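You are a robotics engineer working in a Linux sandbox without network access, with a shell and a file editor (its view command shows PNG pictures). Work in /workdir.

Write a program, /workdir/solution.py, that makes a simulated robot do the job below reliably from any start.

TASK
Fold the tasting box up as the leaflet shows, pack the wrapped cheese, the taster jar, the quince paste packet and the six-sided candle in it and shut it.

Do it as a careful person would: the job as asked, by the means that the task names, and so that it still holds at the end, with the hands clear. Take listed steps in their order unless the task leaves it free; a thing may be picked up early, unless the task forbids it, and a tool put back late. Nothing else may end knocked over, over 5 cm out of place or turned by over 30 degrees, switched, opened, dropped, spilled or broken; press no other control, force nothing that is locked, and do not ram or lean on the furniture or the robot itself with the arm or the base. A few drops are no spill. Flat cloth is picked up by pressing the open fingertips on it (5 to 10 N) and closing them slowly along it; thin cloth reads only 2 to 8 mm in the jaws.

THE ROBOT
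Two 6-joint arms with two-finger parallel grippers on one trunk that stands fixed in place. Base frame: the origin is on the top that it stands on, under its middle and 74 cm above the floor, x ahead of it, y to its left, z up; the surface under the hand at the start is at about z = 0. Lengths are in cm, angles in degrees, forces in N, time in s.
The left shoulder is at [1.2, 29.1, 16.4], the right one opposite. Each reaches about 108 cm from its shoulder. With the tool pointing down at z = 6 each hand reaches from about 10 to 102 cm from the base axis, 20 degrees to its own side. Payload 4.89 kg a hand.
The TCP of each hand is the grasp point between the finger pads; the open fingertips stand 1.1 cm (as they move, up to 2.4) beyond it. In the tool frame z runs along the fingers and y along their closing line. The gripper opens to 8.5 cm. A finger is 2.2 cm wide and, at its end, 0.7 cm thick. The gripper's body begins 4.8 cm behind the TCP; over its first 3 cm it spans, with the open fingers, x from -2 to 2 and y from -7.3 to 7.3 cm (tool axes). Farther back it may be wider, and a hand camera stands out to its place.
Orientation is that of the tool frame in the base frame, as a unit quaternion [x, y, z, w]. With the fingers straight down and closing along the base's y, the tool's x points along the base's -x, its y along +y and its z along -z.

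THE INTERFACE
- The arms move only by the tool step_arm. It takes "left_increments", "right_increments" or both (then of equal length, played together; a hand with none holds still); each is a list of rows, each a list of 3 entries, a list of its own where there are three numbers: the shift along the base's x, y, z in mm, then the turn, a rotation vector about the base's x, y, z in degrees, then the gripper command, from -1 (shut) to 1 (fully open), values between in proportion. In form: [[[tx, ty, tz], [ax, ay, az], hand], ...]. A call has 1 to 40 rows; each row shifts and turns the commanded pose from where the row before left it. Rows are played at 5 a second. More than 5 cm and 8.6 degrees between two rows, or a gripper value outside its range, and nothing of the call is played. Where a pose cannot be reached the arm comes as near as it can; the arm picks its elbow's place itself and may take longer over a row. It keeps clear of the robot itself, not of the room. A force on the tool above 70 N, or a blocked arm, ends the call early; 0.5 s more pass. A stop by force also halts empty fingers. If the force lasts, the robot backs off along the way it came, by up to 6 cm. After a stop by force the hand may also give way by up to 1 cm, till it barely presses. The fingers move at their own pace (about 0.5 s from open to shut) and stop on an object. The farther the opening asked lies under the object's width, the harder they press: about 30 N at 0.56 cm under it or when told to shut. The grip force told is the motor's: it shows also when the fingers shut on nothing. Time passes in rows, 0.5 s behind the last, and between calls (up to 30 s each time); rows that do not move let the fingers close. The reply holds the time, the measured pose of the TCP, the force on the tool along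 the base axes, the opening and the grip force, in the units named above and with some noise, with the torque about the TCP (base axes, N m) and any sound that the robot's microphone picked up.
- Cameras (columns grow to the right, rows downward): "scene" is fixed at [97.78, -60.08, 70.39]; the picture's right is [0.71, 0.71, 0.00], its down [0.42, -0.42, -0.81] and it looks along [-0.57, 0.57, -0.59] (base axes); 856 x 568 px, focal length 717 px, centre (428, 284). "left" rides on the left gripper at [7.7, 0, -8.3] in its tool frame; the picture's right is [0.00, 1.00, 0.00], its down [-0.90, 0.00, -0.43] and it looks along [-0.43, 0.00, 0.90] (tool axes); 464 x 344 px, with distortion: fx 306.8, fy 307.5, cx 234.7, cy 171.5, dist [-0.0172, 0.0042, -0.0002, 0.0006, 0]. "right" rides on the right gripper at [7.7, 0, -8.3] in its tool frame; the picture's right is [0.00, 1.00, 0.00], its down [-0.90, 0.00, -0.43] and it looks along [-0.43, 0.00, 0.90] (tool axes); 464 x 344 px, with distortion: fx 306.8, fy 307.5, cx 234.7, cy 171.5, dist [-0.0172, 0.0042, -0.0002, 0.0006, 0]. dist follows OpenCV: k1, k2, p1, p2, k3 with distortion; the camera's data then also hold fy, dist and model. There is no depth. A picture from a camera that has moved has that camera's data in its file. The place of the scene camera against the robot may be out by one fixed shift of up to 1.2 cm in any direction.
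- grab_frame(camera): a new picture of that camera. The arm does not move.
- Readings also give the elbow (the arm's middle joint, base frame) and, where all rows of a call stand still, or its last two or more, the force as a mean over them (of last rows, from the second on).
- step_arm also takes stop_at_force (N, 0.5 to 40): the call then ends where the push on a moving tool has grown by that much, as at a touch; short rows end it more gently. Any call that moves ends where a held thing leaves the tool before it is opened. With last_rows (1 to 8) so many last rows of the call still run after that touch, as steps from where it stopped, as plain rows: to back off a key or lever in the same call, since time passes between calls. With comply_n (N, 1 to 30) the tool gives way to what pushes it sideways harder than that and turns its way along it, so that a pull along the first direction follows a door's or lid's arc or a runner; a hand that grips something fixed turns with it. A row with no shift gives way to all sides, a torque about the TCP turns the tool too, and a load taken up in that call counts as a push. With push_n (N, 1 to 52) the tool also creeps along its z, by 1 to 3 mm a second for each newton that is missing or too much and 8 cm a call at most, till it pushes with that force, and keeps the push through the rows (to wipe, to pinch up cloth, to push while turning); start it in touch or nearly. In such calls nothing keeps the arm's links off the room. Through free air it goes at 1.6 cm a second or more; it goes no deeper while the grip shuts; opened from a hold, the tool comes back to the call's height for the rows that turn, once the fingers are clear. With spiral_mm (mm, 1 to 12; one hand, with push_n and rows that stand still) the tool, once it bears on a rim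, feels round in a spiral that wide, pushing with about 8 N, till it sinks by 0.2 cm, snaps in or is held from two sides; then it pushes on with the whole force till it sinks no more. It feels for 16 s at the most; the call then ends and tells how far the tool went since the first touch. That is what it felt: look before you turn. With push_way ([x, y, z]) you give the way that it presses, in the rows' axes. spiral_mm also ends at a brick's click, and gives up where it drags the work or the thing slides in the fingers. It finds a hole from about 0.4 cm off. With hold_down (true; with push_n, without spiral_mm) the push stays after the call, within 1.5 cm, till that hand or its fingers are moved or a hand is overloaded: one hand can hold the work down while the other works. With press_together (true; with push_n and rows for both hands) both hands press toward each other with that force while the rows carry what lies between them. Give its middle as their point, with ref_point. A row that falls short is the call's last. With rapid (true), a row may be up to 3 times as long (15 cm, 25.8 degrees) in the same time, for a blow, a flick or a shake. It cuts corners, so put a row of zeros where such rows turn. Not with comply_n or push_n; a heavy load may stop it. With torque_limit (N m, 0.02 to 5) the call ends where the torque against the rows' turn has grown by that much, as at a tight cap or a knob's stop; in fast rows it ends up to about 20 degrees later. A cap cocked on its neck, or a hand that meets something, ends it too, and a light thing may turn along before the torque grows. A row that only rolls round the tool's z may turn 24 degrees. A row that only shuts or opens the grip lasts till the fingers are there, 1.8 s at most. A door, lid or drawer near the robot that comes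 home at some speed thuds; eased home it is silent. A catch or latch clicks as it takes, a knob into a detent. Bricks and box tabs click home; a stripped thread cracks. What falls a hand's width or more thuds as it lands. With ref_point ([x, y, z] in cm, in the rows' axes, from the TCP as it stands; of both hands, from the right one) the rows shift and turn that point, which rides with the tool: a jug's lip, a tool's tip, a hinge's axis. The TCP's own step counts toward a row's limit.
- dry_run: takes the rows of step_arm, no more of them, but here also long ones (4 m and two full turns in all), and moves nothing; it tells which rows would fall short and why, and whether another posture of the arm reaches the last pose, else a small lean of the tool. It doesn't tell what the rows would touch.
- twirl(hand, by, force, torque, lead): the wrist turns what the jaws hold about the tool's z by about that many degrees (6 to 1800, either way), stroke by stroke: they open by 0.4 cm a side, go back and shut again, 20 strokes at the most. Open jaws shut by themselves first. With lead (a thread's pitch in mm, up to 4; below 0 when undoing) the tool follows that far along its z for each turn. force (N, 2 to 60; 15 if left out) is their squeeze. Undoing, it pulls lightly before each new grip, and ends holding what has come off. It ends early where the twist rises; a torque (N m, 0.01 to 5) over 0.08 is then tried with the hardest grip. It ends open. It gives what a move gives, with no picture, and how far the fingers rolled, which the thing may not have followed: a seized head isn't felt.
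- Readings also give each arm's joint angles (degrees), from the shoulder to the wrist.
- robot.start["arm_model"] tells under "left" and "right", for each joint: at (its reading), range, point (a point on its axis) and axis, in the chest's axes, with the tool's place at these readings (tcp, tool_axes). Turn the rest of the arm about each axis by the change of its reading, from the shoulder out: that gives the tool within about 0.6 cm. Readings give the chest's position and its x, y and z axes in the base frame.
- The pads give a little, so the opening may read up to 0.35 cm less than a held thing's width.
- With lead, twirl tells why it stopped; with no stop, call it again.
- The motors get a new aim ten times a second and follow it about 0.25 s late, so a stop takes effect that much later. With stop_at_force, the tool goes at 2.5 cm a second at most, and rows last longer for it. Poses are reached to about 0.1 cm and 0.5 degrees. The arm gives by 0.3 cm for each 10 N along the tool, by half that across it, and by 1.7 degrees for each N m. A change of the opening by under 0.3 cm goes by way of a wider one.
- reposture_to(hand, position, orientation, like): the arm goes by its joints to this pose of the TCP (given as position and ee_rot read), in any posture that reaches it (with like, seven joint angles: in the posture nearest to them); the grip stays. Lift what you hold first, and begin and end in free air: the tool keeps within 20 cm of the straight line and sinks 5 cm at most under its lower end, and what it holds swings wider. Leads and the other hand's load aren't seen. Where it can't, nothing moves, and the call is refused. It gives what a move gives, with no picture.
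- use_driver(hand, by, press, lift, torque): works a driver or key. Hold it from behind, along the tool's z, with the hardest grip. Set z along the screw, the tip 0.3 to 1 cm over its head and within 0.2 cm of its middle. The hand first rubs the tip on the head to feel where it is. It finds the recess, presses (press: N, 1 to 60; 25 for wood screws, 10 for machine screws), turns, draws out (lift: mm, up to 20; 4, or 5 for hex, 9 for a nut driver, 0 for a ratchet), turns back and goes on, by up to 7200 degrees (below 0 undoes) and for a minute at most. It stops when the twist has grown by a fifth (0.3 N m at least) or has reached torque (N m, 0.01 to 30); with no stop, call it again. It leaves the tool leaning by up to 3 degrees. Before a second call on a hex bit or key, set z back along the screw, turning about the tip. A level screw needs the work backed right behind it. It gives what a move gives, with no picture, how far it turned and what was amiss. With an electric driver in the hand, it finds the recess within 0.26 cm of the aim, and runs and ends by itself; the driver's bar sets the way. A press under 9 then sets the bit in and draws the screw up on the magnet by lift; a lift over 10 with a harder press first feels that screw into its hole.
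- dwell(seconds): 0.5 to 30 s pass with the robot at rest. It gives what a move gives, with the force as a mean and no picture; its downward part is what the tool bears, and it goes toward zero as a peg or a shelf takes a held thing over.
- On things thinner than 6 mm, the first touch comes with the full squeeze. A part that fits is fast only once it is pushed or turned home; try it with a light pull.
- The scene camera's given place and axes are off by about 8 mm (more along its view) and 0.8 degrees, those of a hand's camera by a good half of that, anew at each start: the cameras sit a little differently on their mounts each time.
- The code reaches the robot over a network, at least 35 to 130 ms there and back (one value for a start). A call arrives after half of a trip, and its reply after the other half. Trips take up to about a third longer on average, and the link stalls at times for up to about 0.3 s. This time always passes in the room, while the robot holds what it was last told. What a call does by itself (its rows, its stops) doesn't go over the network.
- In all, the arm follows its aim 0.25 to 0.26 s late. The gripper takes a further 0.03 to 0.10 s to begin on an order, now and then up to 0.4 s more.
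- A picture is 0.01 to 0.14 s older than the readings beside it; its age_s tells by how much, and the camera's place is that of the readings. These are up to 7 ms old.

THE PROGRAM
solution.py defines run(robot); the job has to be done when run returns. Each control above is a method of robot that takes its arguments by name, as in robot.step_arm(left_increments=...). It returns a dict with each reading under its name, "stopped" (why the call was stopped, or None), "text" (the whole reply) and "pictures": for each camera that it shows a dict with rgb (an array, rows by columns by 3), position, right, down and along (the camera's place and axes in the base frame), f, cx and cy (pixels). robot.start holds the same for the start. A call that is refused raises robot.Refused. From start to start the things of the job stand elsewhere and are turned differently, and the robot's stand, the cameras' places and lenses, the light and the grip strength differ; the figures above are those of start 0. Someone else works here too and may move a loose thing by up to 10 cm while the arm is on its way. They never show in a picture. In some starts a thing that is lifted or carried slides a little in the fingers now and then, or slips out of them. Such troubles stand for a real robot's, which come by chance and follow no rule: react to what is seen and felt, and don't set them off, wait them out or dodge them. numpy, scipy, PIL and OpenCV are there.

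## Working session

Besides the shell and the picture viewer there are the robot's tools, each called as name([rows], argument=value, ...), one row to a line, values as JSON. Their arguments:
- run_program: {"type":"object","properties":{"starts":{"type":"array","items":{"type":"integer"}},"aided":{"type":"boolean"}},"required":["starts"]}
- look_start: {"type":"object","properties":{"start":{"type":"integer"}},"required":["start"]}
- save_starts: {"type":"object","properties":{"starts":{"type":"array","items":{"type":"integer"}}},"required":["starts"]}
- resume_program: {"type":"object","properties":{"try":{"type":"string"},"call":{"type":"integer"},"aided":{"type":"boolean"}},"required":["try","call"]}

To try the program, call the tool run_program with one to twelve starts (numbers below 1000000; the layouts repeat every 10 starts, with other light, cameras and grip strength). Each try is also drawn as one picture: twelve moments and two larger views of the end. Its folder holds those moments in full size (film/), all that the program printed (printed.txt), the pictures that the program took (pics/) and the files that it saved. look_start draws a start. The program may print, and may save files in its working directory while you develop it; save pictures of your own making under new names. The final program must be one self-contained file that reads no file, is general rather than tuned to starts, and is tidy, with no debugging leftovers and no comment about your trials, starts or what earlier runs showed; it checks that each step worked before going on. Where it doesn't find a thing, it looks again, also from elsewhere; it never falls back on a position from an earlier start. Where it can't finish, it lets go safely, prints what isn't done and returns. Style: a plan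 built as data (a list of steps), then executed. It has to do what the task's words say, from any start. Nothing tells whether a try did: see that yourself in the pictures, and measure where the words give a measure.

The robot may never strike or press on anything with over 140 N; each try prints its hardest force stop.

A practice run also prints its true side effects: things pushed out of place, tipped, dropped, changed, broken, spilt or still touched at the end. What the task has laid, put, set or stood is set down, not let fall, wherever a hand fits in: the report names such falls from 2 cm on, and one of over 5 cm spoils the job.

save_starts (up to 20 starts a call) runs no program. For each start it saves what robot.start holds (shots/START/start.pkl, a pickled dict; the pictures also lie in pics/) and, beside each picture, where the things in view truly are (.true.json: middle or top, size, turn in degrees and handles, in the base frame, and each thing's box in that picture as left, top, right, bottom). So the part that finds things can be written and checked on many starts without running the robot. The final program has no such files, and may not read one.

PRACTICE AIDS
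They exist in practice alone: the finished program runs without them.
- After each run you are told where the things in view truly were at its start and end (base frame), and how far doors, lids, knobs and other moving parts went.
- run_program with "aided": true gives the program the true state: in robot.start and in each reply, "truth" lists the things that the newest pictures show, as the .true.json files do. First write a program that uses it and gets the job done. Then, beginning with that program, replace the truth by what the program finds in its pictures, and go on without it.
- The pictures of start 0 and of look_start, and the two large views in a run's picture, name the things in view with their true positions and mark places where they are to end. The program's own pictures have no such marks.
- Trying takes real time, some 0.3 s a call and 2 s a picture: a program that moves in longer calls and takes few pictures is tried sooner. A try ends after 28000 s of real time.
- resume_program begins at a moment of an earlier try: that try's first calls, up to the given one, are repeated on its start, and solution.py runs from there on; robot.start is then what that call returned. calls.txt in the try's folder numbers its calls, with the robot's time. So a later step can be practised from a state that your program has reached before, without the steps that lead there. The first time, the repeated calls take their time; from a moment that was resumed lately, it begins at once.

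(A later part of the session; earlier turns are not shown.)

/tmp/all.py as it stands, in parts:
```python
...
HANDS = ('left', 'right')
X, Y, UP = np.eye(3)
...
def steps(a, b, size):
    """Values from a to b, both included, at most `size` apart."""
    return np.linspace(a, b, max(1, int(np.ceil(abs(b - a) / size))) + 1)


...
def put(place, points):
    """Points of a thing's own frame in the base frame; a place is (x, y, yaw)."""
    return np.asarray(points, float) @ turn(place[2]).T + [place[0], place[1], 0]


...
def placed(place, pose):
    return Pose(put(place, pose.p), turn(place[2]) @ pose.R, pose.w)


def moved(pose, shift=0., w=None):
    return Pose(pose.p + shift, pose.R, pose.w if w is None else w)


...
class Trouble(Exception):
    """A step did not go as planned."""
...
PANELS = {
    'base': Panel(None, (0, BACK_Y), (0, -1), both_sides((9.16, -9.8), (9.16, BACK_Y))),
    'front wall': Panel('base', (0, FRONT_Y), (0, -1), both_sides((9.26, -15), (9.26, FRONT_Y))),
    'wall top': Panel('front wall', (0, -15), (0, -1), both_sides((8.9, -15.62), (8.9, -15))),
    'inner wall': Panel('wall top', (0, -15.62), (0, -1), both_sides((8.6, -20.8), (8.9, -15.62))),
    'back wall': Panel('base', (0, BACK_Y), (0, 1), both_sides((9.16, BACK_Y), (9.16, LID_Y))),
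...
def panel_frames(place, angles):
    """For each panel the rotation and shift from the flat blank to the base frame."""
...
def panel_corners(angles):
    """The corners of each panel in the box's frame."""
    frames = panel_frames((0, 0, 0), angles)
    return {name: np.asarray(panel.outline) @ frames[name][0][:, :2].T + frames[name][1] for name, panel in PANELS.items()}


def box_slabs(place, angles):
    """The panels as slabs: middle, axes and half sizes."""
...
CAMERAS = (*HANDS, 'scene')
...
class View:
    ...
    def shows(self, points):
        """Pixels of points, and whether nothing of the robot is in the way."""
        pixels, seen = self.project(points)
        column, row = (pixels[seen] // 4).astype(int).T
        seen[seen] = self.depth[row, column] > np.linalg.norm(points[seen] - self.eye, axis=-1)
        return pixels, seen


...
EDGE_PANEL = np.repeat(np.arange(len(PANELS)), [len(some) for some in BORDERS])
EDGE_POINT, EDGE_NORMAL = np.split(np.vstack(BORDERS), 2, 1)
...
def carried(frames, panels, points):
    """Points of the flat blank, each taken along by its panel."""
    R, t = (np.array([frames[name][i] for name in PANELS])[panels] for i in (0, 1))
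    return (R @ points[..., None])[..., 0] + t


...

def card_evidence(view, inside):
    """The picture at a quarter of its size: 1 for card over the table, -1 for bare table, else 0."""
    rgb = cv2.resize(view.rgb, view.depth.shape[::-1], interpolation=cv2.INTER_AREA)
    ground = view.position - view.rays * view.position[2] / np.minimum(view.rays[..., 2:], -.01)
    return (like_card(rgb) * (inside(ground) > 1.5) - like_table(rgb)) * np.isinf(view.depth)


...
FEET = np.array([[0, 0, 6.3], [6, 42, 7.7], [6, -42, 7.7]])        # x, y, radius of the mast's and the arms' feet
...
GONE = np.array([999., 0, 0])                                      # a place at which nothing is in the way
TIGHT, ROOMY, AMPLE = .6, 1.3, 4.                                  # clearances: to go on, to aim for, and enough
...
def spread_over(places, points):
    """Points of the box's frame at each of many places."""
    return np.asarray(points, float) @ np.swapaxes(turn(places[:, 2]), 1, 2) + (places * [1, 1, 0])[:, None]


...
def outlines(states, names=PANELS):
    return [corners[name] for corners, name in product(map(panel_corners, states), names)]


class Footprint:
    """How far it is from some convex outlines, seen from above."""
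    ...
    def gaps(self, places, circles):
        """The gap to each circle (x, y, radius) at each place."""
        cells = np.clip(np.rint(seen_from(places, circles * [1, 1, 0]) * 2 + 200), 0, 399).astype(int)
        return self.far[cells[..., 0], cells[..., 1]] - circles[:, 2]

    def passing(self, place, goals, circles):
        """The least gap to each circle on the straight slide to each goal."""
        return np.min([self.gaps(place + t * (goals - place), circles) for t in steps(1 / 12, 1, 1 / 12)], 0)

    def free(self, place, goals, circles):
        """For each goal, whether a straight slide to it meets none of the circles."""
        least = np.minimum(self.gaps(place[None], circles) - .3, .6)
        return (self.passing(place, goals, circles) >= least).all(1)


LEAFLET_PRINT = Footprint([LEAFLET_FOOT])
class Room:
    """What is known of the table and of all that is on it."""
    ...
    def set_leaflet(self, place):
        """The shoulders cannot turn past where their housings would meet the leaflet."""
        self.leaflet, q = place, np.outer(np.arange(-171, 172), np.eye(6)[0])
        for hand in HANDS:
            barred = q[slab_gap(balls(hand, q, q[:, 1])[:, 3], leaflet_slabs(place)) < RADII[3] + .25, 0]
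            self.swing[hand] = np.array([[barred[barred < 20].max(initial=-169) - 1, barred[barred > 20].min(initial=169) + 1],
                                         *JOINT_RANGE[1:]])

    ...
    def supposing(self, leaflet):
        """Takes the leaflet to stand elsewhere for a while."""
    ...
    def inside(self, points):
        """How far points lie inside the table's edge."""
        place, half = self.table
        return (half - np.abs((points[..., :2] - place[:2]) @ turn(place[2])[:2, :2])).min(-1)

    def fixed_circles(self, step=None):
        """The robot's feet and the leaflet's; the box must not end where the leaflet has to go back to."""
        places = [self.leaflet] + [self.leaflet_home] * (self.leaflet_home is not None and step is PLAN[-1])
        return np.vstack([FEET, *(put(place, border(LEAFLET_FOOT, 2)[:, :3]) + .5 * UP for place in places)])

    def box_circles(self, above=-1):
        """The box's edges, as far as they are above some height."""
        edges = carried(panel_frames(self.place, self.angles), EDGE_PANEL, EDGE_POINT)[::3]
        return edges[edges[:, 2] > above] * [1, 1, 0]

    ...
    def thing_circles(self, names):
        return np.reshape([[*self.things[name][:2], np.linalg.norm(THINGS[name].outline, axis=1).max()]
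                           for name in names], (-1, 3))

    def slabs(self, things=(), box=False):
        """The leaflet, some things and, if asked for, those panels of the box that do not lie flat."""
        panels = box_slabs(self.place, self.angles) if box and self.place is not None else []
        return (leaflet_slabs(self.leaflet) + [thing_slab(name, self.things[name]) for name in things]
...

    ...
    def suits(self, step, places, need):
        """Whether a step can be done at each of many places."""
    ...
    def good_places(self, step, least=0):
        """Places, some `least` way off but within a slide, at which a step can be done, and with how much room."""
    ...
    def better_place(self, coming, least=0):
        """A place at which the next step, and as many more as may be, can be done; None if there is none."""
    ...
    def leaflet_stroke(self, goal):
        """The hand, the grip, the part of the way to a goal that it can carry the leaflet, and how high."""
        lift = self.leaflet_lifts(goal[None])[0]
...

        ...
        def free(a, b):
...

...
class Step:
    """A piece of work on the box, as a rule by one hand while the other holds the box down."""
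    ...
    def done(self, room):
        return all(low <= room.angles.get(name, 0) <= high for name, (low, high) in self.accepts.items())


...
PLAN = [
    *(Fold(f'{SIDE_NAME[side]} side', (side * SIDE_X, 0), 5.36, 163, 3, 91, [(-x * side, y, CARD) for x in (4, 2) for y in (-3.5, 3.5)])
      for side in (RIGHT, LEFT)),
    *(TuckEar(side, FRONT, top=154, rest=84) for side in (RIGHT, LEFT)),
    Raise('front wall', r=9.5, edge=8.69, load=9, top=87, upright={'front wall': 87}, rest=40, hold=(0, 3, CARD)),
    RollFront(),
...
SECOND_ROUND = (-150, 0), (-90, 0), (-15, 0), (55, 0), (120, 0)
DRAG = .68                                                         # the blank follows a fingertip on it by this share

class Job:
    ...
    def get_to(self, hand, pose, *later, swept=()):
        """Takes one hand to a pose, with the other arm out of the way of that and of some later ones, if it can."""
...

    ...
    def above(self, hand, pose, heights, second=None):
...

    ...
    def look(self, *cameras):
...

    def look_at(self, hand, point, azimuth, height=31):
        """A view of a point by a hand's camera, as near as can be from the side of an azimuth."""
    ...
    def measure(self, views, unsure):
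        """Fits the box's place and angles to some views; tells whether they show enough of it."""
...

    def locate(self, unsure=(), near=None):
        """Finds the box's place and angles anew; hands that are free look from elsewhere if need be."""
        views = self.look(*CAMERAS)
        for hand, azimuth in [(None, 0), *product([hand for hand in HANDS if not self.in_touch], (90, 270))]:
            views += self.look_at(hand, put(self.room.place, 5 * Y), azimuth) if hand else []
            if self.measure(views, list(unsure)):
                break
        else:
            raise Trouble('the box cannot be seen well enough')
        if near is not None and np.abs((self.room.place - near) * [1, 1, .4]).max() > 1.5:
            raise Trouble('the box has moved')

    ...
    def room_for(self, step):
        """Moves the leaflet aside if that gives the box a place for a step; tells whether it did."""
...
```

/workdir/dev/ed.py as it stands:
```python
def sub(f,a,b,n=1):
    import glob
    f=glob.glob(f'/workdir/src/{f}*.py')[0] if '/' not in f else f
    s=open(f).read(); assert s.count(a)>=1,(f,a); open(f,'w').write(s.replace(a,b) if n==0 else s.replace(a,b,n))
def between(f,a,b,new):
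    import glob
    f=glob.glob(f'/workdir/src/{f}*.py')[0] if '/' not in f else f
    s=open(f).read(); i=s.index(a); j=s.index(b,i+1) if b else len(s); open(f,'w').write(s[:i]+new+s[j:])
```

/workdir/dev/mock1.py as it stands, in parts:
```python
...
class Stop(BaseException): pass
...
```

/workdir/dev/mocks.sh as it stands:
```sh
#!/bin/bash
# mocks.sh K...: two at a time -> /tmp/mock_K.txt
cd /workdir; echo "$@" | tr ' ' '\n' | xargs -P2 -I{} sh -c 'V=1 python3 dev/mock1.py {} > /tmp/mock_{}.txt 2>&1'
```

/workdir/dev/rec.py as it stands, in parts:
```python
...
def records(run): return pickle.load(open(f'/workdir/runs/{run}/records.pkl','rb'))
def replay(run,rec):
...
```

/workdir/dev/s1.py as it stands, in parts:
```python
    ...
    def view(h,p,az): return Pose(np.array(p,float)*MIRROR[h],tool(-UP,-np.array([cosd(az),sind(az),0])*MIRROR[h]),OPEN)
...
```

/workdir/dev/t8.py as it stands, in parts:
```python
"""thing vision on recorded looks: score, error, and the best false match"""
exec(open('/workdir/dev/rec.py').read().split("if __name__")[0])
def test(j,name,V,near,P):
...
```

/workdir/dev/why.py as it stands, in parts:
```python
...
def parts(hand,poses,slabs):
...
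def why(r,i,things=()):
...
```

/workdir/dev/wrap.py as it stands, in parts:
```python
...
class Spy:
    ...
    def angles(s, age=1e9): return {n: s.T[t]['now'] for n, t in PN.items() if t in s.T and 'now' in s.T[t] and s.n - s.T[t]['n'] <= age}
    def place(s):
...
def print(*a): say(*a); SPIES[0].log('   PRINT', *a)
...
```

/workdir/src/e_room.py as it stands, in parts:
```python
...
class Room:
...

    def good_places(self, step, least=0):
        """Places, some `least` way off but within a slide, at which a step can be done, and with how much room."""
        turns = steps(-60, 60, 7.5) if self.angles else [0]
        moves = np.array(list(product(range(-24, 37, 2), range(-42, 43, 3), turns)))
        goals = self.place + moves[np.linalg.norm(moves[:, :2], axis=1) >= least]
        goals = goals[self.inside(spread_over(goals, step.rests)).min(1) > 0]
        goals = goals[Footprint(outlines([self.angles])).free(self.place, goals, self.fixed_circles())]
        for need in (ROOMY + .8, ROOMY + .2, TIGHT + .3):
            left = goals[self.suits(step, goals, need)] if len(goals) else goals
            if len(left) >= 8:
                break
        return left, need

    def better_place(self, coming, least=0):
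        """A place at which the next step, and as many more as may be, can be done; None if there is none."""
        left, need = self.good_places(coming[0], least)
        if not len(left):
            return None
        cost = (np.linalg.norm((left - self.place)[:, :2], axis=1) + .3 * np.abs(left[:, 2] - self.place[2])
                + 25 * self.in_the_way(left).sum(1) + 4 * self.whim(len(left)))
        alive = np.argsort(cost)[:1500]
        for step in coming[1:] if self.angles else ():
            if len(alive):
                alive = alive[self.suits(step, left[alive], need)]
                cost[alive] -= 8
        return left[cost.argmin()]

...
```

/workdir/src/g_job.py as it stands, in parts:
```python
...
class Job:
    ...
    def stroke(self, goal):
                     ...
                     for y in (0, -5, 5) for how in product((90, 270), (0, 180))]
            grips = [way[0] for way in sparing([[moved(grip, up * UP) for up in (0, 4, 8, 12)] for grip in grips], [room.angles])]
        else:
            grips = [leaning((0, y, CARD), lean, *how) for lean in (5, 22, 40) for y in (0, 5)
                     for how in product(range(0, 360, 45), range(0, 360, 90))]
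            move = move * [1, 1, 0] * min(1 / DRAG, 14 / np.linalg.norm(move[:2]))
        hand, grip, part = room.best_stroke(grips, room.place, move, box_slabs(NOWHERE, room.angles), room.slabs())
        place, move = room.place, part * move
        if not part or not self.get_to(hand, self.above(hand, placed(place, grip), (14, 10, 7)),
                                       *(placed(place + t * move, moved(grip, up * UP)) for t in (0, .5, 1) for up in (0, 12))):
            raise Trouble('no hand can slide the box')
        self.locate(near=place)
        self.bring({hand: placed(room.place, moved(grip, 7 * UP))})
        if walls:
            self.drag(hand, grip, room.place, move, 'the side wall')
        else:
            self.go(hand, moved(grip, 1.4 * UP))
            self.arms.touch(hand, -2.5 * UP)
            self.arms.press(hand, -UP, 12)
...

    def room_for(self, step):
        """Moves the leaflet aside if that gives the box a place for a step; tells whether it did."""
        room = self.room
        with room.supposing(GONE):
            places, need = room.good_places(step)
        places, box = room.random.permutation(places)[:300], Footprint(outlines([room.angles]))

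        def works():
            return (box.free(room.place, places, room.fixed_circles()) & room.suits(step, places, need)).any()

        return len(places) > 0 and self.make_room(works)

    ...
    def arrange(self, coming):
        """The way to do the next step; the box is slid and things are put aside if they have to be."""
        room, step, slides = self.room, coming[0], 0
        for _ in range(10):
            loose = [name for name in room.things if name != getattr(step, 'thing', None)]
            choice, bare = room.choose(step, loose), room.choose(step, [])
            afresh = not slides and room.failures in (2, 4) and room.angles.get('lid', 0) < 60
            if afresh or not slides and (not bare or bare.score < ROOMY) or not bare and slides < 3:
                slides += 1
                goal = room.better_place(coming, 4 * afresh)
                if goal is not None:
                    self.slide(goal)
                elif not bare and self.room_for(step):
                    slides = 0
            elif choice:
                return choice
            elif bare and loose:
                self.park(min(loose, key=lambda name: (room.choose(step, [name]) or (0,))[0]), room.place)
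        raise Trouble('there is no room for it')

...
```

```bash
cd /workdir && cat dev/mock1.py dev/ms.py; for k in 30 31 35 39; do echo "## $k"; grep -E "^==|CHOICE|PRINT|drag<stroke" runs/055_start$k/log.txt | sed -E 's/ at call.*//; s/cpu.*//' | awk '/drag<stroke/{n++; last=$0; next} {if(n){match(last,/at=\([^)]*\)/); printf " [slide]"; n=0}; printf "%s ", $0} /CHOICE/{print ""}' | sed -E 's/ +/ /g' | cut -c1-130 | tail -9; done
```

```text
"""Kinematic dry run of src/*.py with an oracle in place of the cameras."""
import sys,pickle,json,glob,time,os
os.environ['OMP_NUM_THREADS']=os.environ['OPENBLAS_NUM_THREADS']='1'
exec(compile(''.join(open(f).read() for f in sorted(glob.glob('/workdir/src/*.py'))),'/tmp/all.py','exec'))
open('/tmp/all.py','w').write(''.join(open(f).read() for f in sorted(glob.glob('/workdir/src/*.py'))))
np.set_printoptions(precision=1,suppress=True,linewidth=200)
L=pickle.load(open('/workdir/dev/layouts.pkl','rb'))
for k,c in {0:(17.7,1.6,88),1:(16.2,-2.5,92),9:(17.9,1.4,89),2:(-16,8,90),3:(-26,14,90),4:(-21,11,90),6:(-21,14,90),7:(-21,13,90)}.items(): L[k]['leaflet']=np.array(c,float)
for k in (5,8): L[k]['leaflet']=np.array([*put(L[k]['leaflet'],[0,9.65,0])[:2],L[k]['leaflet'][2]])
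L[6]['leaflet']=np.array([-17.4,9.3,95])
def jitter(k):
    g=np.random.default_rng(k); b=L[k%10]; s=np.array([g.uniform(-4,4),g.uniform(-9,9),0])
    for _ in range(5000):
        d=dict(table=(b['table'][0]+s,b['table'][1]),leaflet=b['leaflet']+s+g.uniform(-1,1,3)*[2,4,6],place=b['place']+s+g.uniform(-1,1,3)*[3,5,14],things={})
        r=Room(); r.set_table(*d['table']); r.leaflet=d['leaflet']; F=Footprint(outlines([{}])); C=r.fixed_circles()
        if F.gaps(d['place'][None],C[3:]).min()<1 or Footprint([LEAFLET_FOOT]).gaps(d['leaflet'][None],FEET).min()<-1 or r.inside(put(d['place'],[(x,y,0) for x in(-7,7) for y in(-15,30)])).min()<0: 
            if _%50==49: s*=.8
            continue
        for n,p in b['things'].items():
            for _ in range(300):
                q=p+s+g.uniform(-1,1,3)*[10,8,180]; c=np.array([[*q[:2],3.5]]); O=np.vstack([C,r.thing_circles(r.things)])
                if r.inside(c)[0]>3 and F.gaps(d['place'][None],c).min()>.5 and (np.linalg.norm(O[:,:2]-q[:2],axis=1)-O[:,2]).min()>5: r.things[n]=q; break
        if len(r.things)==4: d['things']=r.things; return d
class Mock:
    class Refused(Exception): pass
    def __init__(s,k):
        s.start=pickle.load(open(f'/workdir/shots/{k%10}/start.pkl','rb')); s.s={a:b for a,b in s.start.items() if a!='pictures'}; s.s['text']=''; s.s['left_grasp_force']=s.s['right_grasp_force']=0; s.job=None; s.worst={}; s.calls=0
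    def step_arm(s,**kw):
        s.s=dict(s.s,stopped=None,text=''); n=set(); s.calls+=1; P={}
        for h in HANDS:
            rows=kw.get(h+'_increments'); P[h]=[]
            if rows is None: continue
            n.add(len(rows)); json.dumps(rows); total=np.zeros(3)
            if 'stop_at_force' in kw and kw['stop_at_force']<5.5: rows=rows[:max(1,len(rows)*55//100)]; s.s['stopped']=f'row {len(rows)} as much as was asked'
            for d,a,g in rows:
                assert np.linalg.norm(d)<=50 and np.linalg.norm(a)<=8.6 and -1<=g<=1,(d,a,g)
                total+=d
                s.s[h+'_position']=list(np.array(s.s[h+'_position'])+np.array(d)/10); r=Rotation.from_rotvec(a,degrees=True)*Rotation.from_quat(s.s[h+'_ee_rot']); s.s[h+'_ee_rot']=list(r.as_quat()); s.s[h+'_grip_width']=4.25*(g+1)
                P[h].append(Pose(np.array(s.s[h+'_position']),r.as_matrix(),4.25*(g+1)))
        assert len(n)==1 and 1<=max(n)<=40; s.s['clock']+=.2*max(n)+.65
        if 'push_n' in kw:
            s.s['text']='heard: click'
            for h in HANDS: s.s[h+'_ft_force']=list(-np.array(kw['push_way'])*kw['push_n'])
        B={}
        for h in HANDS:
            p=P[h] or [Pose(np.array(s.s[h+'_position']),Rotation.from_quat(s.s[h+'_ee_rot']).as_matrix(),s.s[h+'_grip_width'])]
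            r=Room(); r.fence=(-99,99); B[h],c=r.clear_at(h,p,leaflet_slabs(s.leaflet))
            if P[h]: s.note('room '+h,c.min())
        s.note('arms',apart(B['left'],B['right']).min()+.5)
        return s.s
    def note(s,what,v):
        if not v>.3 and v<s.worst.get(what,9): s.worst[what]=round(float(v),1)
class Stop(BaseException): pass
class Dry(Job):
    def look(s,*c): return []
    def survey(s):
        s.arms.play({hand: [s.above(hand, moved(s.arms.aim[hand], -s.arms.aim[hand].p[2] * UP), (45, 40, 35))] for hand in HANDS})
        s.look_round()
        r=s.room; d=L[s.k]; r.set_table(*d['table']); r.place,r.things=d['place'].copy(),dict(d['things']); r.set_leaflet(d['leaflet'])
        for hand, (y, side) in product(HANDS, ((-8, 80), (22, -80))):
            point = put(r.place, y * Y); home = SHOULDER * MIRROR[hand] - point
            s.look_at(hand, point, np.degrees(np.arctan2(home[1], home[0])) + side)
    def travel(s,hand,goal):
        t=time.time(); ok=Job.travel(s,hand,goal)
        if not ok and os.environ.get('V'): print('       no route',hand,joints(hand,*s.arms.pose(hand)[:2]),joints(hand,*goal[:2]),'other',joints(other(hand),*s.arms.pose(other(hand))[:2]),s.arms.pose(other(hand)).p,s.arms.pose(hand).p,s.clear_at(hand,[s.arms.pose(hand)],s.balls_of(other(hand))),'->',goal.p,s.clear_at(hand,[goal]),s.clear_at(hand,[goal],s.balls_of(other(hand))),round(time.time()-t,1))
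        return ok
    def retreat(s):
        s.nt=getattr(s,'nt',0)+1
        if s.nt>int(os.environ.get('NT',5)): raise Stop()
        Job.retreat(s)
    def measure(s,*a): return True
    def find_thing(s,*a): return True
    def bear_on(s,hand,pose,inward,load): s.go(hand,pose); return .4
    def feel_table(s,h,p): s.go(h,p); return 0.
    def force(s,h): return np.array([6*np.sign(s.tip(h)[0]),0,0])
    def drag(s,h,*a):
        w=s.arms.width; s.arms.width=lambda h:.3; a[-1]==10 and print('HIGH'); Job.drag(s,h,*a); s.arms.width=w
    def find_leaflet(s,v): return True
    def move_leaflet(s,g):
        a=s.room.leaflet; s.robot.leaflet=np.array([300,0,0.]); Job.move_leaflet(s,g); s.robot.leaflet=s.room.leaflet; print('     leaflet',a,'->',s.room.leaflet)
    def set_down(s,h,p,g): s.arms.go(h,placed(p,g)); return True
    def check_held(s,*a): pass
    def stroke(s,goal):
        a=s.room.place; Job.stroke(s,goal); print('     stroke',a,'->',s.room.place,'goal',goal)
    def park(s,name,*a):
        b=s.room.things[name]; Job.park(s,name,*a); print('     park',name,b,'->',s.room.things[name])
    def arrange(s,*a):
        c=Job.arrange(s,*a); s.c=c; return c
    def do(s,coming):
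        t=time.time(); s.n=0; ok=Job.do(s,coming); print(f'  {coming[0].name[:26]:26} {s.c.hand} {s.c.score:.1f} t={s.arms.last["clock"]:.0f} cpu {time.time()-t:.0f}',s.robot.worst or '',flush=True); s.robot.worst={}; return ok
if __name__=='__main__':
    t=time.time(); angles={}
    for step in PLAN: step.prepare(angles); angles=step.after
    print('prepare',round(time.time()-t,1),[[len(p.helps or ()) for v in s.options for p in v.parts] for s in PLAN])
    for k in map(int,sys.argv[1:]):
        if k>9: L[k]=jitter(k)
        print('==',k); r=Mock(k); r.leaflet=L[k]['leaflet']; j=Dry(r); j.k=k; j.survey(); print('survey',round(r.s['clock']),r.worst); r.worst={}; coming=list(PLAN)
        try:
            while coming and j.do(coming): del coming[0]
            if j.room.leaflet_home is not None: j.move_leaflet(j.room.leaflet_home)
        except (Trouble,Stop,Exception) as e: print('TROUBLE',repr(e), '' if isinstance(e,(Trouble,Stop)) else __import__('traceback').format_exc()[-400:])
        pickle.dump((vars(j.room),len(PLAN)-len(coming)),open(f'/tmp/fail_{k}.pkl','wb'))
        print('left',len(coming),'calls',r.calls)
"""ms.py K...: one line per mock log"""
import sys,re,os
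for k in sys.argv[1:]:
    if not os.path.exists(f'/tmp/mock_{k}.txt'): continue
    out=[]; nr=0; t='?'
    for l in open(f'/tmp/mock_{k}.txt'):
        m=re.match(r'  (\S.{25}) (left|right) ([\d.]+) t=(\d+) cpu (\d+) ?(.*)',l)
        if m: out.append(f"{m[2][0].upper()}"+(m[3] if float(m[3])<2 else '')+(f"(cpu{m[5]})" if int(m[5])>25 else '')+m[6]); t=m[4]
        elif 'no route' in l: nr+=1
        elif l.startswith(('prepare','==','survey')): out.append(l[l.find('{'):].strip() if l.startswith('survey') and '{}' not in l else '')
        elif l.strip().startswith('stroke'): out.append('s')
        elif l.strip().startswith('park'): out.append('p')
        elif l.strip().startswith('leaflet'): out.append('LF')
        else: out.append('<'+re.sub(r'\s+',' ',l.strip())[:100]+'>')
    print(k,' '.join(filter(None,out)),'t',t,'noroute',nr)
## 30
== 10 fold up the left wing CHOICE left -1 2.6 
== 11 fold up the flap CHOICE left 1 3.5 
== 12 pack the cheese CHOICE right [ 3.7 -3.7 45. ] 2.4 
== 13 pack the jar CHOICE right [ 3.7 3.7 -45. ] 3.6 
 PRINT pack the jar: the jar is not in the fingers CHOICE right [ 3.7 3.7 135. ] 3.6 
== 14 pack the quince paste CHOICE right [-3.7 3.7 45. ] 3.6 
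== 15 pack the candle CHOICE right [ -3.7 -3.7 -45. ] 2.3 
== 16 fold the lid forward [slide] CHOICE left (90, 180) 0.9 
== 17 shut the box PRINT shut the box: there is no room for it PRINT shut the box: there is no room for it PRINT shut the box: the
## 31
== 10 fold up the left wing [slide] CHOICE right 1 2.3 
== 11 fold up the flap CHOICE left 1 3.4 
== 12 pack the cheese CHOICE left [ 3.7 -3.7 45. ] 4.0 
== 13 pack the jar CHOICE left [ 3.7 3.7 -45. ] 4.0 
== 14 pack the quince paste CHOICE left [-3.7 3.7 45. ] 4.0 
== 15 pack the candle CHOICE left [ -3.7 -3.7 -45. ] 4.0 
== 16 fold the lid forward CHOICE left (90, 180) 2.1 
== 17 shut the box [slide] CHOICE left (1, 30) 0.9 
 PRINT left 0 clock 1273.7 
## 35
== 10 fold up the left wing CHOICE left 1 2.7 
== 11 fold up the flap CHOICE right 1 2.1 
== 12 pack the cheese CHOICE right [ 3.7 -3.7 45. ] 4.0 
== 13 pack the jar CHOICE right [ 3.7 3.7 135. ] 4.0 
== 14 pack the quince paste CHOICE left [-3.7 3.7 45. ] 4.0 
== 15 pack the candle CHOICE left [ -3.7 -3.7 -45. ] 4.0 
== 16 fold the lid forward [slide] CHOICE left (90, 180) 1.6 
== 17 shut the box [slide] CHOICE left (1, 30) 1.0 
 PRINT left 0 clock 1214.0 
## 39
== 10 fold up the left wing CHOICE left -1 2.9 
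== 11 fold up the flap CHOICE left 1 2.1 
== 12 pack the cheese CHOICE right [ 3.7 -3.7 45. ] 3.3 
== 13 pack the jar CHOICE right [ 3.7 3.7 -45. ] 4.0 
== 14 pack the quince paste CHOICE left [-3.7 3.7 45. ] 4.0 
== 15 pack the candle CHOICE left [ -3.7 -3.7 -45. ] 4.0 
== 16 fold the lid forward [slide] CHOICE left (125, 180) 1.6 
== 17 shut the box [slide] CHOICE left (1, 30) 0.9 
 PRINT left 0 clock 1156.3 
```

```bash
cd /workdir && cp -r src /tmp/src_055 && python3 - <<'E'
exec(open('dev/ed.py').read())
between('g_',"    def locate(self, unsure=(), near=None):","        if near is not None and np.abs(",'''    def locate(self, accepts=ANY, near=None):
        """Finds the box's place and angles anew.

        Free hands look from elsewhere if too little is seen, or if a panel is hidden or not at an accepted angle.
        """
        room, views, found = self.room, self.look(*CAMERAS), False
        for hand, azimuth in [(None, 0), *product([hand for hand in HANDS if not self.in_touch], (90, 270))]:
            if hand:
                middles = [panel_corners(room.angles)[name].mean(0) * [1, 1, 0] for name in ('base', *accepts, *accepts)]
                views += self.look_at(hand, put(room.place, np.mean(middles, 0)), azimuth)
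            found = self.measure(views, list(accepts)) or found
            if (found and all(in_sight(views, room.place, room.angles, name) for name in accepts)
                    and (room.within(accepts) or len(views) > len(CAMERAS))):
                break
        if not found:
            raise Trouble('the box cannot be seen well enough')
''')
sub('g_',"DRAG = .68 ","ANY = {}                                                           # no panel has to stand at any angle\nDRAG = .68 ")
sub('d_',"def card_evidence(view, inside):",'''def in_sight(views, place, angles, name):
    """Whether the robot hides neither a panel nor the place where it would lie unfolded."""
    own = EDGE_PANEL == list(PANELS).index(name)
    return all(any(view.shows(carried(panel_frames(place, state), EDGE_PANEL[own], EDGE_POINT[own]))[1].mean() > .7 for view in views)
               for state in (angles, {**angles, name: 0}))


def card_evidence(view, inside):''')
sub('e_',"    def box_circles(self",'''    def within(self, accepts):
        """Whether some panels stand within ranges of angles."""
        return all(low <= self.angles.get(name, 0) <= high for name, (low, high) in accepts.items())

    def box_circles(self''')
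sub('f_',"return all(low <= room.angles.get(name, 0) <= high for name, (low, high) in self.accepts.items())","return room.within(self.accepts)")
E
cat > dev/e31.py <<'E'
exec(open('/workdir/dev/rec.py').read().split("if __name__")[0])
for k in map(int,sys.argv[1:]):
    run=f'055_start{k}'; out=[]
    for i,rec in enumerate(records(run)):
        if rec['kind']=='measure' and rec['unsure']:
            j,V=replay(run,rec); P,A=rec['true']; r=j.room
            for n in rec['unsure']:
                own = EDGE_PANEL == list(PANELS).index(n)
                s=[max(v.shows(carried(panel_frames(r.place, st), EDGE_PANEL[own], EDGE_POINT[own]))[1].mean() for v in V) for st in (r.angles,{**r.angles,n:0})]
                if min(s)<.9: out.append(f'#{i} {n} {s[0]:.2f}/{s[1]:.2f}')
    print(k,'; '.join(out))
E
(python3 dev/e31.py 30 31 32 33 34 & python3 dev/e31.py 35 36 37 38 39; wait)
```

```text
30 #48 back wall 0.81/0.81; #49 back wall 0.72/0.72
31 
32 #26 front wall 0.85/0.84; #44 back wall 0.31/0.31; #82 back wall 1.00/0.82; #82 lid 0.84/0.75
33 #90 lid 1.00/0.83
34 #85 lid 1.00/0.80
35 
36 #90 lid 0.98/0.68
37 #30 front wall 0.75/0.76; #50 back wall 0.71/0.71; #51 back wall 0.88/0.88; #90 lid 1.00/0.77
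38 #19 right side 0.59/0.59; #57 front wall 0.75/0.90; #77 back wall 0.79/0.79; #78 back wall 0.81/0.81
39 #49 back wall 0.50/0.50
```

```bash
cd /workdir && grep -E "SEE|PRINT|==" runs/055_start38/log.txt | sed -n '/== 10/,$p' | head -30; cat > dev/e32.py <<'E'
exec(open('/workdir/dev/rec.py').read().split("if __name__")[0])
run='055_start38'
for i,rec in enumerate(records(run)):
    if rec['kind']=='measure' and 'left wing' in rec['unsure']:
        j,V=replay(run,rec); P,A=rec['true']; r=j.room; n='left wing'
        own = EDGE_PANEL == list(PANELS).index(n)
        print(i,[[round(v.shows(carried(panel_frames(r.place, st), EDGE_PANEL[own], EDGE_POINT[own]))[1].mean(),2) for v in V] for st in (r.angles,{**r.angles,n:0})])
E
python3 dev/e32.py
```

```text
== 10 fold up the left wing at call 620
   SEE#86 True err (-0.05,-0.04,-0.17) wt:90/80 base 1 cpu 0.2
   SEE#87 True err (-0.06,-0.00,-0.07)  base 5 cpu 0.2
   SEE#88 True err (-0.09,-0.03,-0.12) lw:64/94 base 1 cpu 0.2
   PRINT fold up the left wing: it did not stay
   SEE#89 True err (-0.10,-0.04,-0.10) lw:64/94 base 1 cpu 0.2
   SEE#90 True err (-0.05,0.01,-0.12) lw:66/94 base 5 cpu 0.2
   SEE#91 True err (-0.10,-0.02,-0.20) lw:64/97 base 1 cpu 0.2
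   PRINT fold up the left wing: it did not stay
   SEE#92 True err (-0.01,-0.08,-0.40) wt:90/80 iw:90/99 lw:64/97 base 1 cpu 0.2
   SEE#93 True err (0.01,-0.08,-0.37) wt:90/80 iw:90/99 lw:69/97 base 0 cpu 0.2
   SEE#94 True err (-0.10,-0.04,-0.03) wt:90/80 lw:69/97 base 1 cpu 0.2
   SEE#95 True err (-0.07,0.02,0.14) iw:90/99 lw:69/97 base 5 cpu 0.2
   SEE#96 True err (-0.13,-0.03,-0.06) wt:90/80 lw:60/99 base 1 cpu 0.3
   PRINT fold up the left wing: it did not stay
   SEE#97 True err (-0.14,-0.03,-0.01) wt:90/80 lw:64/99 base 1 cpu 0.2
   SEE#98 True err (-0.06,0.02,-0.09) iw:90/99 lw:65/99 base 6 cpu 0.2
   SEE#99 True err (-0.12,-0.03,0.05) wt:90/80 lw:65/100 base 1 cpu 0.2
   PRINT fold up the left wing: it did not stay
   PRINT left 8 clock 1389.7
88 [[np.float64(1.0), np.float64(0.41), np.float64(0.0)], [np.float64(1.0), np.float64(0.36), np.float64(0.0)]]
91 [[np.float64(1.0), np.float64(0.41), np.float64(0.0)], [np.float64(1.0), np.float64(0.34), np.float64(0.0)]]
96 [[np.float64(1.0), np.float64(0.43), np.float64(0.0)], [np.float64(1.0), np.float64(0.38), np.float64(0.0)]]
99 [[np.float64(1.0), np.float64(0.39), np.float64(0.0)], [np.float64(1.0), np.float64(0.39), np.float64(0.0)]]
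```

```bash
cd /workdir && T=1 python3 dev/rec.py 055_start38 88
```

```text
88 True [  -0.09   -0.03 -360.12] {'right side': (90, 90), 'right back ear': (93, 93), 'right front ear': (90, 90), 'left side': (90, 91), 'left back ear': (93, 92), 'left front ear': (90, 90), 'front wall': (90, 90), 'wall top': (90, 80), 'inner wall': (90, 99), 'back wall': (4, 4), 'right wing': (90, 93), 'left wing': (64, 94), 'base': (1, 999)}
```

View /workdir/v/a.png

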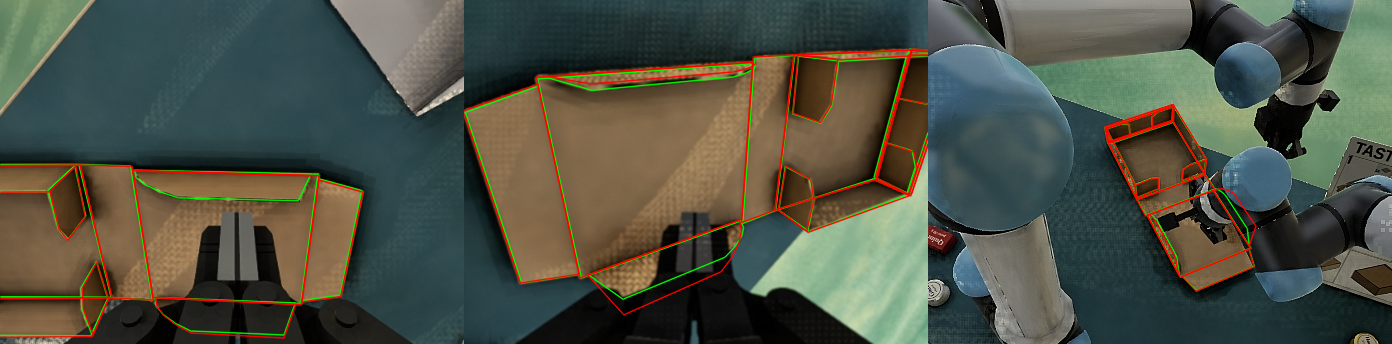

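```bash
cd /workdir && python3 - <<'E'
exec(open('dev/ed.py').read())
sub('g_',"""            if (found and all(in_sight(views, room.place, room.angles, name) for name in accepts)
                    and (room.within(accepts) or len(views) > len(CAMERAS))):
""","""            if found and room.within(accepts) and all(in_sight(views, room.place, room.angles, name) for name in accepts):
""")
sub('g_',"middles = [panel_corners(room.angles)[name].mean(0) * [1, 1, 0] for name in ('base', *accepts, *accepts)]\n                views += self.look_at(hand, put(room.place, np.mean(middles, 0)), azimuth)",
"middle = np.vstack(outlines([room.angles], accepts or PANELS)).mean(0) * [1, 1, 0]\n                views += self.look_at(hand, put(room.place, middle), azimuth)")
s=open('dev/mock1.py').read()
s=s.replace("class Stop(BaseException)","in_sight=lambda *a:True\nclass Stop(BaseException)"); open('dev/mock1.py','w').write(s)
E
cat > dev/e33.py <<'E'
exec(open('/workdir/dev/why.py').read())
def load(run,i):
    rec=[r for r in pickle.load(open(f'/workdir/runs/{run}/records.pkl','rb')) if r['kind']=='step' and r['i']==i][0]; r=Room()
    for k,v in rec['state'].items():
        if k in vars(r): setattr(r,k,v)
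    r.set_leaflet(r.leaflet); return r
if __name__=='__main__':
  for k in map(int,sys.argv[1:]):
    r=load(f'055_start{k}',17); st=PLAN[17]; print(k,r.place,r.leaflet,r.table)
    moves = np.array(list(product(range(-24, 37, 2), range(-42, 43, 3), steps(-180,180,15))))
    goals=r.place+moves; goals = goals[r.inside(spread_over(goals, st.rests)).min(1) > 0]
    goals = goals[Footprint(outlines([r.angles])).free(r.place, goals, r.fixed_circles())]
    for need in (2.1,1.5,.9):
        t=time.time(); g=goals[r.suits(st,goals,need)]; d=g[:,2]-r.place[2]
        print('  ',need,len(g),{int(a):int((abs(d-a)<1).sum()) for a in np.unique(d.round())},round(time.time()-t))
    with r.supposing(GONE): p,n=r.good_places(st); print('   no leaflet',len(p),n)
E
(python3 dev/e33.py 30 31 >/tmp/a.txt & python3 dev/e33.py 35 39 > /tmp/b.txt; wait; cat /tmp/a.txt /tmp/b.txt)
```

```text
30 [ 37.3 -24.9  -7.9] [17.3  1.3 89. ] (array([27.8, -0.2,  0. ]), array([35.5, 65. ]))
   2.1 0 {} 4
   1.5 5 {-165: 3, -150: 2} 4
   0.9 29 {-165: 10, -150: 8, -135: 7, -120: 4} 5
   no leaflet 943 2.1
31 [41.2 -1.  -9.6] [16.3 -2.7 89. ] (array([28. , -3.2,  0. ]), array([35.2, 67.5]))
   2.1 0 {} 6
   1.5 0 {} 6
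   0.9 4 {-30: 2, -15: 1, 0: 1} 7
   no leaflet 1060 2.1
35 [ 36.5 -34.5 -16.3] [22.3 13.8 88. ] (array([27.8, 10.2,  0. ]), array([36.5, 66. ]))
   2.1 17 {-165: 5, -150: 5, -135: 7} 5
   1.5 40 {-165: 14, -150: 13, -135: 13} 6
   0.9 77 {-180: 1, -165: 26, -150: 21, -135: 17, -120: 6, -75: 3, -60: 1, -15: 1, 180: 1} 6
   no leaflet 556 2.1
39 [ 45.2 -15.  -22.2] [17.6  1.2 89. ] (array([ 29.4, -10.5,  -0.5]), array([34.2, 65.5]))
   2.1 6 {-150: 5, -135: 1} 7
   1.5 70 {-150: 16, -135: 33, -120: 18, -105: 3} 8
   0.9 232 {-180: 1, -165: 9, -150: 62, -135: 84, -120: 54, -105: 19, -15: 1, 15: 2} 8
   no leaflet 1110 2.1
```

```bash
cd /workdir && cat > dev/e34.py <<'E'
exec(open('/workdir/dev/e33.py').read().split("if __name__=='__main__':\n  for")[0])
r=load('055_start31',17); st=PLAN[17]; print(r.swing['left'][0],r.swing['right'][0])
for place in ([42,-3,0],[50,-3,0],[56,-3,0]):
    r.place=np.array(place,float); print(place, 'fit',st.footprint.gaps(r.place[None], r.fixed_circles(st)).min()); why(r,17)
    print('  tucks (right hand):',[parts('right',[placed(r.place,x) for x in h],r.slabs()) for h in st.options[0].parts[0].helps])
    print('  tucks (left hand):',[parts('left',[placed(r.place,x) for x in h],r.slabs()) for h in st.options[0].parts[0].helps])
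E
python3 dev/e34.py
```

```text
[-170.  170.] [-10. 170.]
[42, -3, 0] fit 6.0
shut the box rests 16.2 sweep 6.0
  (1, 0): l joint(2, 5)=1.2 help [-99.]; r slab(0, 7)=-5.2 help [-99.]; 
  (-1, 0): l slab(0, 1)=3.3 help [-99.]; r slab(0, 7)=-5.2 help [-99.]; 
  (1, -30): l joint(3, 5)=-0.7 help [-99.]; r slab(0, 6)=-5.2 help [-99.]; 
  (-1, -30): l slab(0, 1)=3.8 help [-99.]; r slab(0, 6)=-5.2 help [-99.]; 
  (1, 30): l self(0, 0)=-2.0 help [-99.]; r slab(0, 6)=1.4 help [-99.]; 
  (-1, 30): l self(0, 0)=-2.0 help [-99.]; r slab(0, 6)=1.4 help [-99.]; 
  tucks (right hand): ['slab(0, 1)=-1.5', 'slab(0, 1)=-1.5', 'slab(0, 1)=-1.7', 'slab(0, 1)=-1.7', 'slab(4, 3)=-0.7', 'slab(4, 3)=-0.7']
  tucks (left hand): ['joint(0, 2)=-5.0', 'joint(0, 2)=-5.0', 'slab(0, 5)=2.9', 'slab(0, 5)=2.9', 'slab(3, 5)=-5.2', 'slab(3, 5)=-5.2']
[50, -3, 0] fit 14.0
shut the box rests 8.2 sweep 14.0
  (1, 0): l joint(2, 5)=0.7 help [-99.]; r slab(1, 6)=-5.2 help [-99.]; 
  (-1, 0): l slab(0, 1)=3.5 help [-99.]; r slab(1, 6)=-5.2 help [-99.]; 
  (1, -30): l joint(3, 5)=-0.0 help [-99.]; r joint(0, 2)=-5.0 help [-99.]; 
  (-1, -30): l slab(4, 3)=3.3 help [-99.]; r joint(0, 2)=-5.0 help [-99.]; 
  (1, 30): l joint(0, 5)=2.7 help [-0.9]; r slab(0, 6)=-2.2 help [-99.]; 
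  (-1, 30): l slab(2, 3)=3.2 help [-0.9]; r slab(0, 6)=-2.2 help [-99.]; 
  tucks (right hand): ['slab(0, 1)=-1.0', 'slab(0, 1)=-1.0', 'slab(0, 1)=-1.1', 'slab(0, 1)=-1.1', 'slab(3, 3)=-0.9', 'slab(3, 3)=-0.9']
  tucks (left hand): ['slab(0, 6)=-5.2', 'slab(0, 6)=-5.2', 'slab(0, 6)=-1.1', 'slab(0, 6)=-1.1', 'slab(3, 5)=-5.2', 'slab(3, 5)=-5.2']
[56, -3, 0] fit 20.0
shut the box rests 2.2 sweep 20.0
  (1, 0): l joint(2, 5)=0.4 help [-99.]; r slab(0, 6)=-5.2 help [-99.]; 
  (-1, 0): l slab(0, 1)=3.6 help [-99.]; r slab(0, 6)=-5.2 help [-99.]; 
  (1, -30): l joint(4, 5)=-0.4 help [-99.]; r slab(1, 5)=-5.2 help [-99.]; 
  (-1, -30): l slab(4, 3)=2.8 help [-99.]; r slab(1, 5)=-5.2 help [-99.]; 
  (1, 30): l slab(2, 3)=3.3 help [-0.8]; r slab(0, 6)=-5.2 help [-99.]; 
  (-1, 30): l slab(2, 3)=3.3 help [-0.8]; r slab(0, 6)=-5.2 help [-99.]; 
  tucks (right hand): ['slab(0, 1)=-0.7', 'slab(0, 1)=-0.7', 'slab(3, 3)=-0.9', 'slab(3, 3)=-0.9', 'slab(3, 3)=-0.8', 'slab(3, 3)=-0.8']
  tucks (left hand): ['slab(0, 6)=-5.0', 'slab(0, 6)=-5.0', 'slab(0, 6)=-5.2', 'slab(0, 6)=-5.2', 'slab(3, 5)=-5.2', 'slab(3, 5)=-5.2']
```

```bash
cd /workdir && cat > dev/e35.py <<'E'
exec(open('/workdir/dev/e33.py').read().split("if __name__=='__main__':\n  for")[0])
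for k in map(int,sys.argv[1:]):
    r=load(f'055_start{k}',17); st=PLAN[17]; home=r.leaflet.copy()
    for d in ((0,5),(0,10),(0,-5),(0,-10)):
        g=home+[*d,0]; C=np.vstack([r.thing_circles(r.things), r.box_circles()])
        print(k,d,'gap',LEAFLET_PRINT.gaps(np.array([home,g]),C).min(1),'feet',LEAFLET_PRINT.gaps(home[None],FEET+UP),LEAFLET_PRINT.passing(home,g[None],FEET+UP),'stroke',r.leaflet_stroke(g)[::2],r.leaflet_stroke(g)[3],end=' ')
        with r.supposing(g): p,n=r.good_places(st); print('back',r.leaflet_stroke(home)[::2],len(p),n)
E
(python3 dev/e35.py 30 31 >/tmp/a.txt & python3 dev/e35.py 35 39 > /tmp/b.txt; wait; cat /tmp/a.txt /tmp/b.txt)
```

```text
30 (0, 5) gap [2.1 3. ] feet [[ 0.7 11.3 14. ]] [[ 0.2  6.3 14.5]] stroke ('left', np.float64(1.0)) 0.8 back ('left', np.float64(1.0)) 0 0.8999999999999999
30 (0, 10) gap [2.1 3.6] feet [[ 0.7 11.3 14. ]] [[ 0.2  1.3 15. ]] stroke ('right', np.float64(1.0)) 0.8 back ('right', np.float64(1.0)) 0 0.8999999999999999
30 (0, -5) gap [2.1 1.5] feet [[ 0.7 11.3 14. ]] [[ 0.7 11.8  9. ]] stroke ('left', np.float64(1.0)) 10.0 back ('right', np.float64(1.0)) 4 0.8999999999999999
30 (0, -10) gap [2.1 1. ] feet [[ 0.7 11.3 14. ]] [[ 0.7 12.3  4. ]] stroke ('left', np.float64(1.0)) 10.0 back ('right', np.float64(1.0)) 4 0.8999999999999999
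31 (0, 5) gap [5. 5.] feet [[-0.3 15.1  9.8]] [[-0.3 10.1 10.3]] stroke ('left', np.float64(1.0)) 0.8 back ('left', np.float64(1.0)) 0 0.8999999999999999
31 (0, 10) gap [5. 5.] feet [[-0.3 15.1  9.8]] [[-0.8  5.1 10.8]] stroke ('left', np.float64(1.0)) 0.8 back ('left', np.float64(1.0)) 0 0.8999999999999999
31 (0, -5) gap [5.  4.5] feet [[-0.3 15.1  9.8]] [[-0.3 15.6  4.8]] stroke ('left', np.float64(1.0)) 0.8 back ('left', np.float64(1.0)) 4 0.8999999999999999
31 (0, -10) gap [5.  4.5] feet [[-0.3 15.1  9.8]] [[-0.3 16.1 -0.1]] stroke ('left', np.float64(1.0)) 0.8 back ('left', np.float64(1.0)) 5 0.8999999999999999
35 (0, 5) gap [4.9 9.2] feet [[ 5.2  1.6 27.8]] [[ 4.7 -0.9 28.3]] stroke ('left', np.float64(1.0)) 0.8 back ('left', np.float64(1.0)) 2 0.8999999999999999
35 (0, 10) gap [ 4.9 14.2] feet [[ 5.2  1.6 27.8]] [[ 4.7 -1.2 28.3]] stroke ('left', np.float64(1.0)) 0.8 back ('left', np.float64(1.0)) 1 0.8999999999999999
35 (0, -5) gap [4.9 2.5] feet [[ 5.2  1.6 27.8]] [[ 5.2  1.9 22.8]] stroke ('left', np.float64(1.0)) 0.8 back ('left', np.float64(1.0)) 1 0.8999999999999999
35 (0, -10) gap [4.9 1.1] feet [[ 5.2  1.6 27.8]] [[ 5.2  2.2 17.8]] stroke ('left', np.float64(1.0)) 10.0 back ('left', np.float64(1.0)) 1 0.8999999999999999
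39 (0, 5) gap [6.1 7.7] feet [[ 0.7 11.4 14.1]] [[ 0.7  6.4 14.6]] stroke ('right', np.float64(1.0)) 0.8 back ('right', np.float64(1.0)) 3 0.8999999999999999
39 (0, 10) gap [6.1 9.7] feet [[ 0.7 11.4 14.1]] [[ 0.7  1.3 15.1]] stroke ('right', np.float64(1.0)) 0.8 back ('right', np.float64(1.0)) 3 0.8999999999999999
39 (0, -5) gap [6.1 6. ] feet [[ 0.7 11.4 14.1]] [[ 0.7 11.9  9.1]] stroke ('right', np.float64(1.0)) 0.8 back ('right', np.float64(1.0)) 1 0.8999999999999999
39 (0, -10) gap [6.1 6. ] feet [[ 0.7 11.4 14.1]] [[ 0.7 12.4  4.1]] stroke ('right', np.float64(1.0)) 0.8 back ('right', np.float64(1.0)) 1 0.8999999999999999
```

```bash
cd /workdir && python3 - <<'E'
exec(open('dev/ed.py').read())
between('e_',"    def good_places(self","    def better_place(",'''    def slides(self, angles, least, turns):
        """Places at least some way off to which the box can be slid in a straight line."""
        moves = np.array(list(product(range(-24, 37, 2), range(-42, 43, 3), turns)))
        goals = self.place + moves[np.linalg.norm(moves[:, :2], axis=1) >= least]
        goals = goals[self.inside(spread_over(goals, Step.rests)).min(1) > 0]
        return goals[Footprint(outlines([angles])).free(self.place, goals, self.fixed_circles())]

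    def good_places(self, step, angles, least=0):
        """Places within a slide at which a step can be done, and with how much room; far turns come second."""
        found = np.zeros((0, 3))
        for turns in (steps(-60, 60, 7.5), [*steps(-180, -75, 15), *steps(75, 180, 15)]) if angles else ([0],):
            goals = self.slides(angles, least, turns)
            found = np.vstack([found, goals[self.suits(step, goals, TIGHT + .3)]])
            for need in (ROOMY + .8, ROOMY + .2):
                if (roomy := self.suits(step, found, need)).sum() >= 8:
                    return found[roomy], need
        return found, TIGHT + .3

''')
sub('e_',"self.good_places(coming[0], least)","self.good_places(coming[0], self.angles, least)")
sub('g_',"""        with room.supposing(GONE):
            places, need = room.good_places(step)
        places, box = room.random.permutation(places)[:300], Footprint(outlines([room.angles]))
""","""        with room.supposing(GONE):
            places, need = room.good_places(step, angles)
        places, box = room.random.permutation(places)[:300], Footprint(outlines([angles]))
""")
sub('g_',"def room_for(self, step):","def room_for(self, step, angles):")
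sub('g_',"self.room_for(step):","self.room_for(step, room.angles):")
sub('g_',"""        room, step, slides = self.room, coming[0], 0
""","""        room, step, slides = self.room, coming[0], 0
        for later in coming[1:]:
            if later.needs is step and not room.failures and len(room.good_places(later, later.before)[0]) < 3:
                self.room_for(later, later.before)
""")
sub('g_',"""        if not part or not self.get_to(hand, self.above(hand, placed(place, grip), (14, 10, 7)),
                                       *(placed(place + t * move, moved(grip, up * UP)) for t in (0, .5, 1) for up in (0, 12))):
""","""        later = [placed(place + t * move, moved(grip, up * UP)) for t in (0, .5, 1) for up in (0, 12)]
        swept = [slab for t in steps(0, 1, .1) for slab in box_slabs(place + t * move, room.angles) if slab[0][2] > 6]
        if not part or not self.get_to(hand, self.above(hand, placed(place, grip), (14, 10, 7)), *later, swept=swept):
""")
E
cat > dev/e34.py <<'E'
exec(open('/workdir/dev/e33.py').read().split("if __name__=='__main__':\n  for")[0])
for k in map(int,sys.argv[1:]):
    r=load(f'055_start{k}',16); t=time.time(); p,n=r.good_places(PLAN[17],PLAN[17].before); print(k,'ahead',len(p),n,round(time.time()-t))
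    r=load(f'055_start{k}',17); t=time.time(); p,n=r.good_places(PLAN[17],r.angles); print(k,r.place,len(p),n,r.better_place(PLAN[17:]),round(time.time()-t))
E
(python3 dev/e34.py 30 31 32 >/tmp/a.txt & python3 dev/e34.py 35 39 33 > /tmp/b.txt; wait; cat /tmp/a.txt /tmp/b.txt)
```

```text
30 ahead 14 1.5 11
30 [ 37.3 -24.9  -7.9] 29 0.8999999999999999 [  51.3  -21.9 -127.9] 15
31 ahead 6 0.8999999999999999 12
31 [41.2 -1.  -9.6] 7 0.8999999999999999 [ 41.2  20.  -17.1] 22
32 ahead 15 2.1 6
32 [35.1 -8.3  5.1] 16 2.1 [ 29.1  -5.3 -54.9] 12
35 ahead 4 0.8999999999999999 12
35 [ 36.5 -34.5 -16.3] 17 2.1 [  46.5   -7.5 -151.3] 17
39 ahead 61 1.5 14
39 [ 45.2 -15.  -22.2] 70 1.5 [  45.2  -15.  -142.2] 25
33 ahead 38 2.1 2
33 [ 25.2 -10.1 -10.2] 41 2.1 [ 21.2  -4.1 -47.7] 5
```

```bash
cd /workdir && time NT=0 timeout 570 bash dev/mocks.sh 0 1 5 9; python3 dev/ms.py 0 1 5 9
```

```text
0 R L R s R R s R1.7 s R L s R p s R L s L p R R R R s R(cpu30) s R <left 0 calls 386> t 1050 noroute 2
1 p s s L R s L1.8 s R R R L s L L L s R L LF p L R R LF p L L s L LF <left 0 calls 416> t 1112 noroute 1
5 R L R R R R1.9 p s R L R s R L R L L L L s R(cpu28) s R1.0{'room left': -0.3} <left 0 calls 341> t 904 noroute 3
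9 R L R s R R p R s R L R p s R L L R R L L s R(cpu40) s R <left 0 calls 361> t 986 noroute 1
real	2m31.139s
user	3m30.954s
sys	0m35.685s
```

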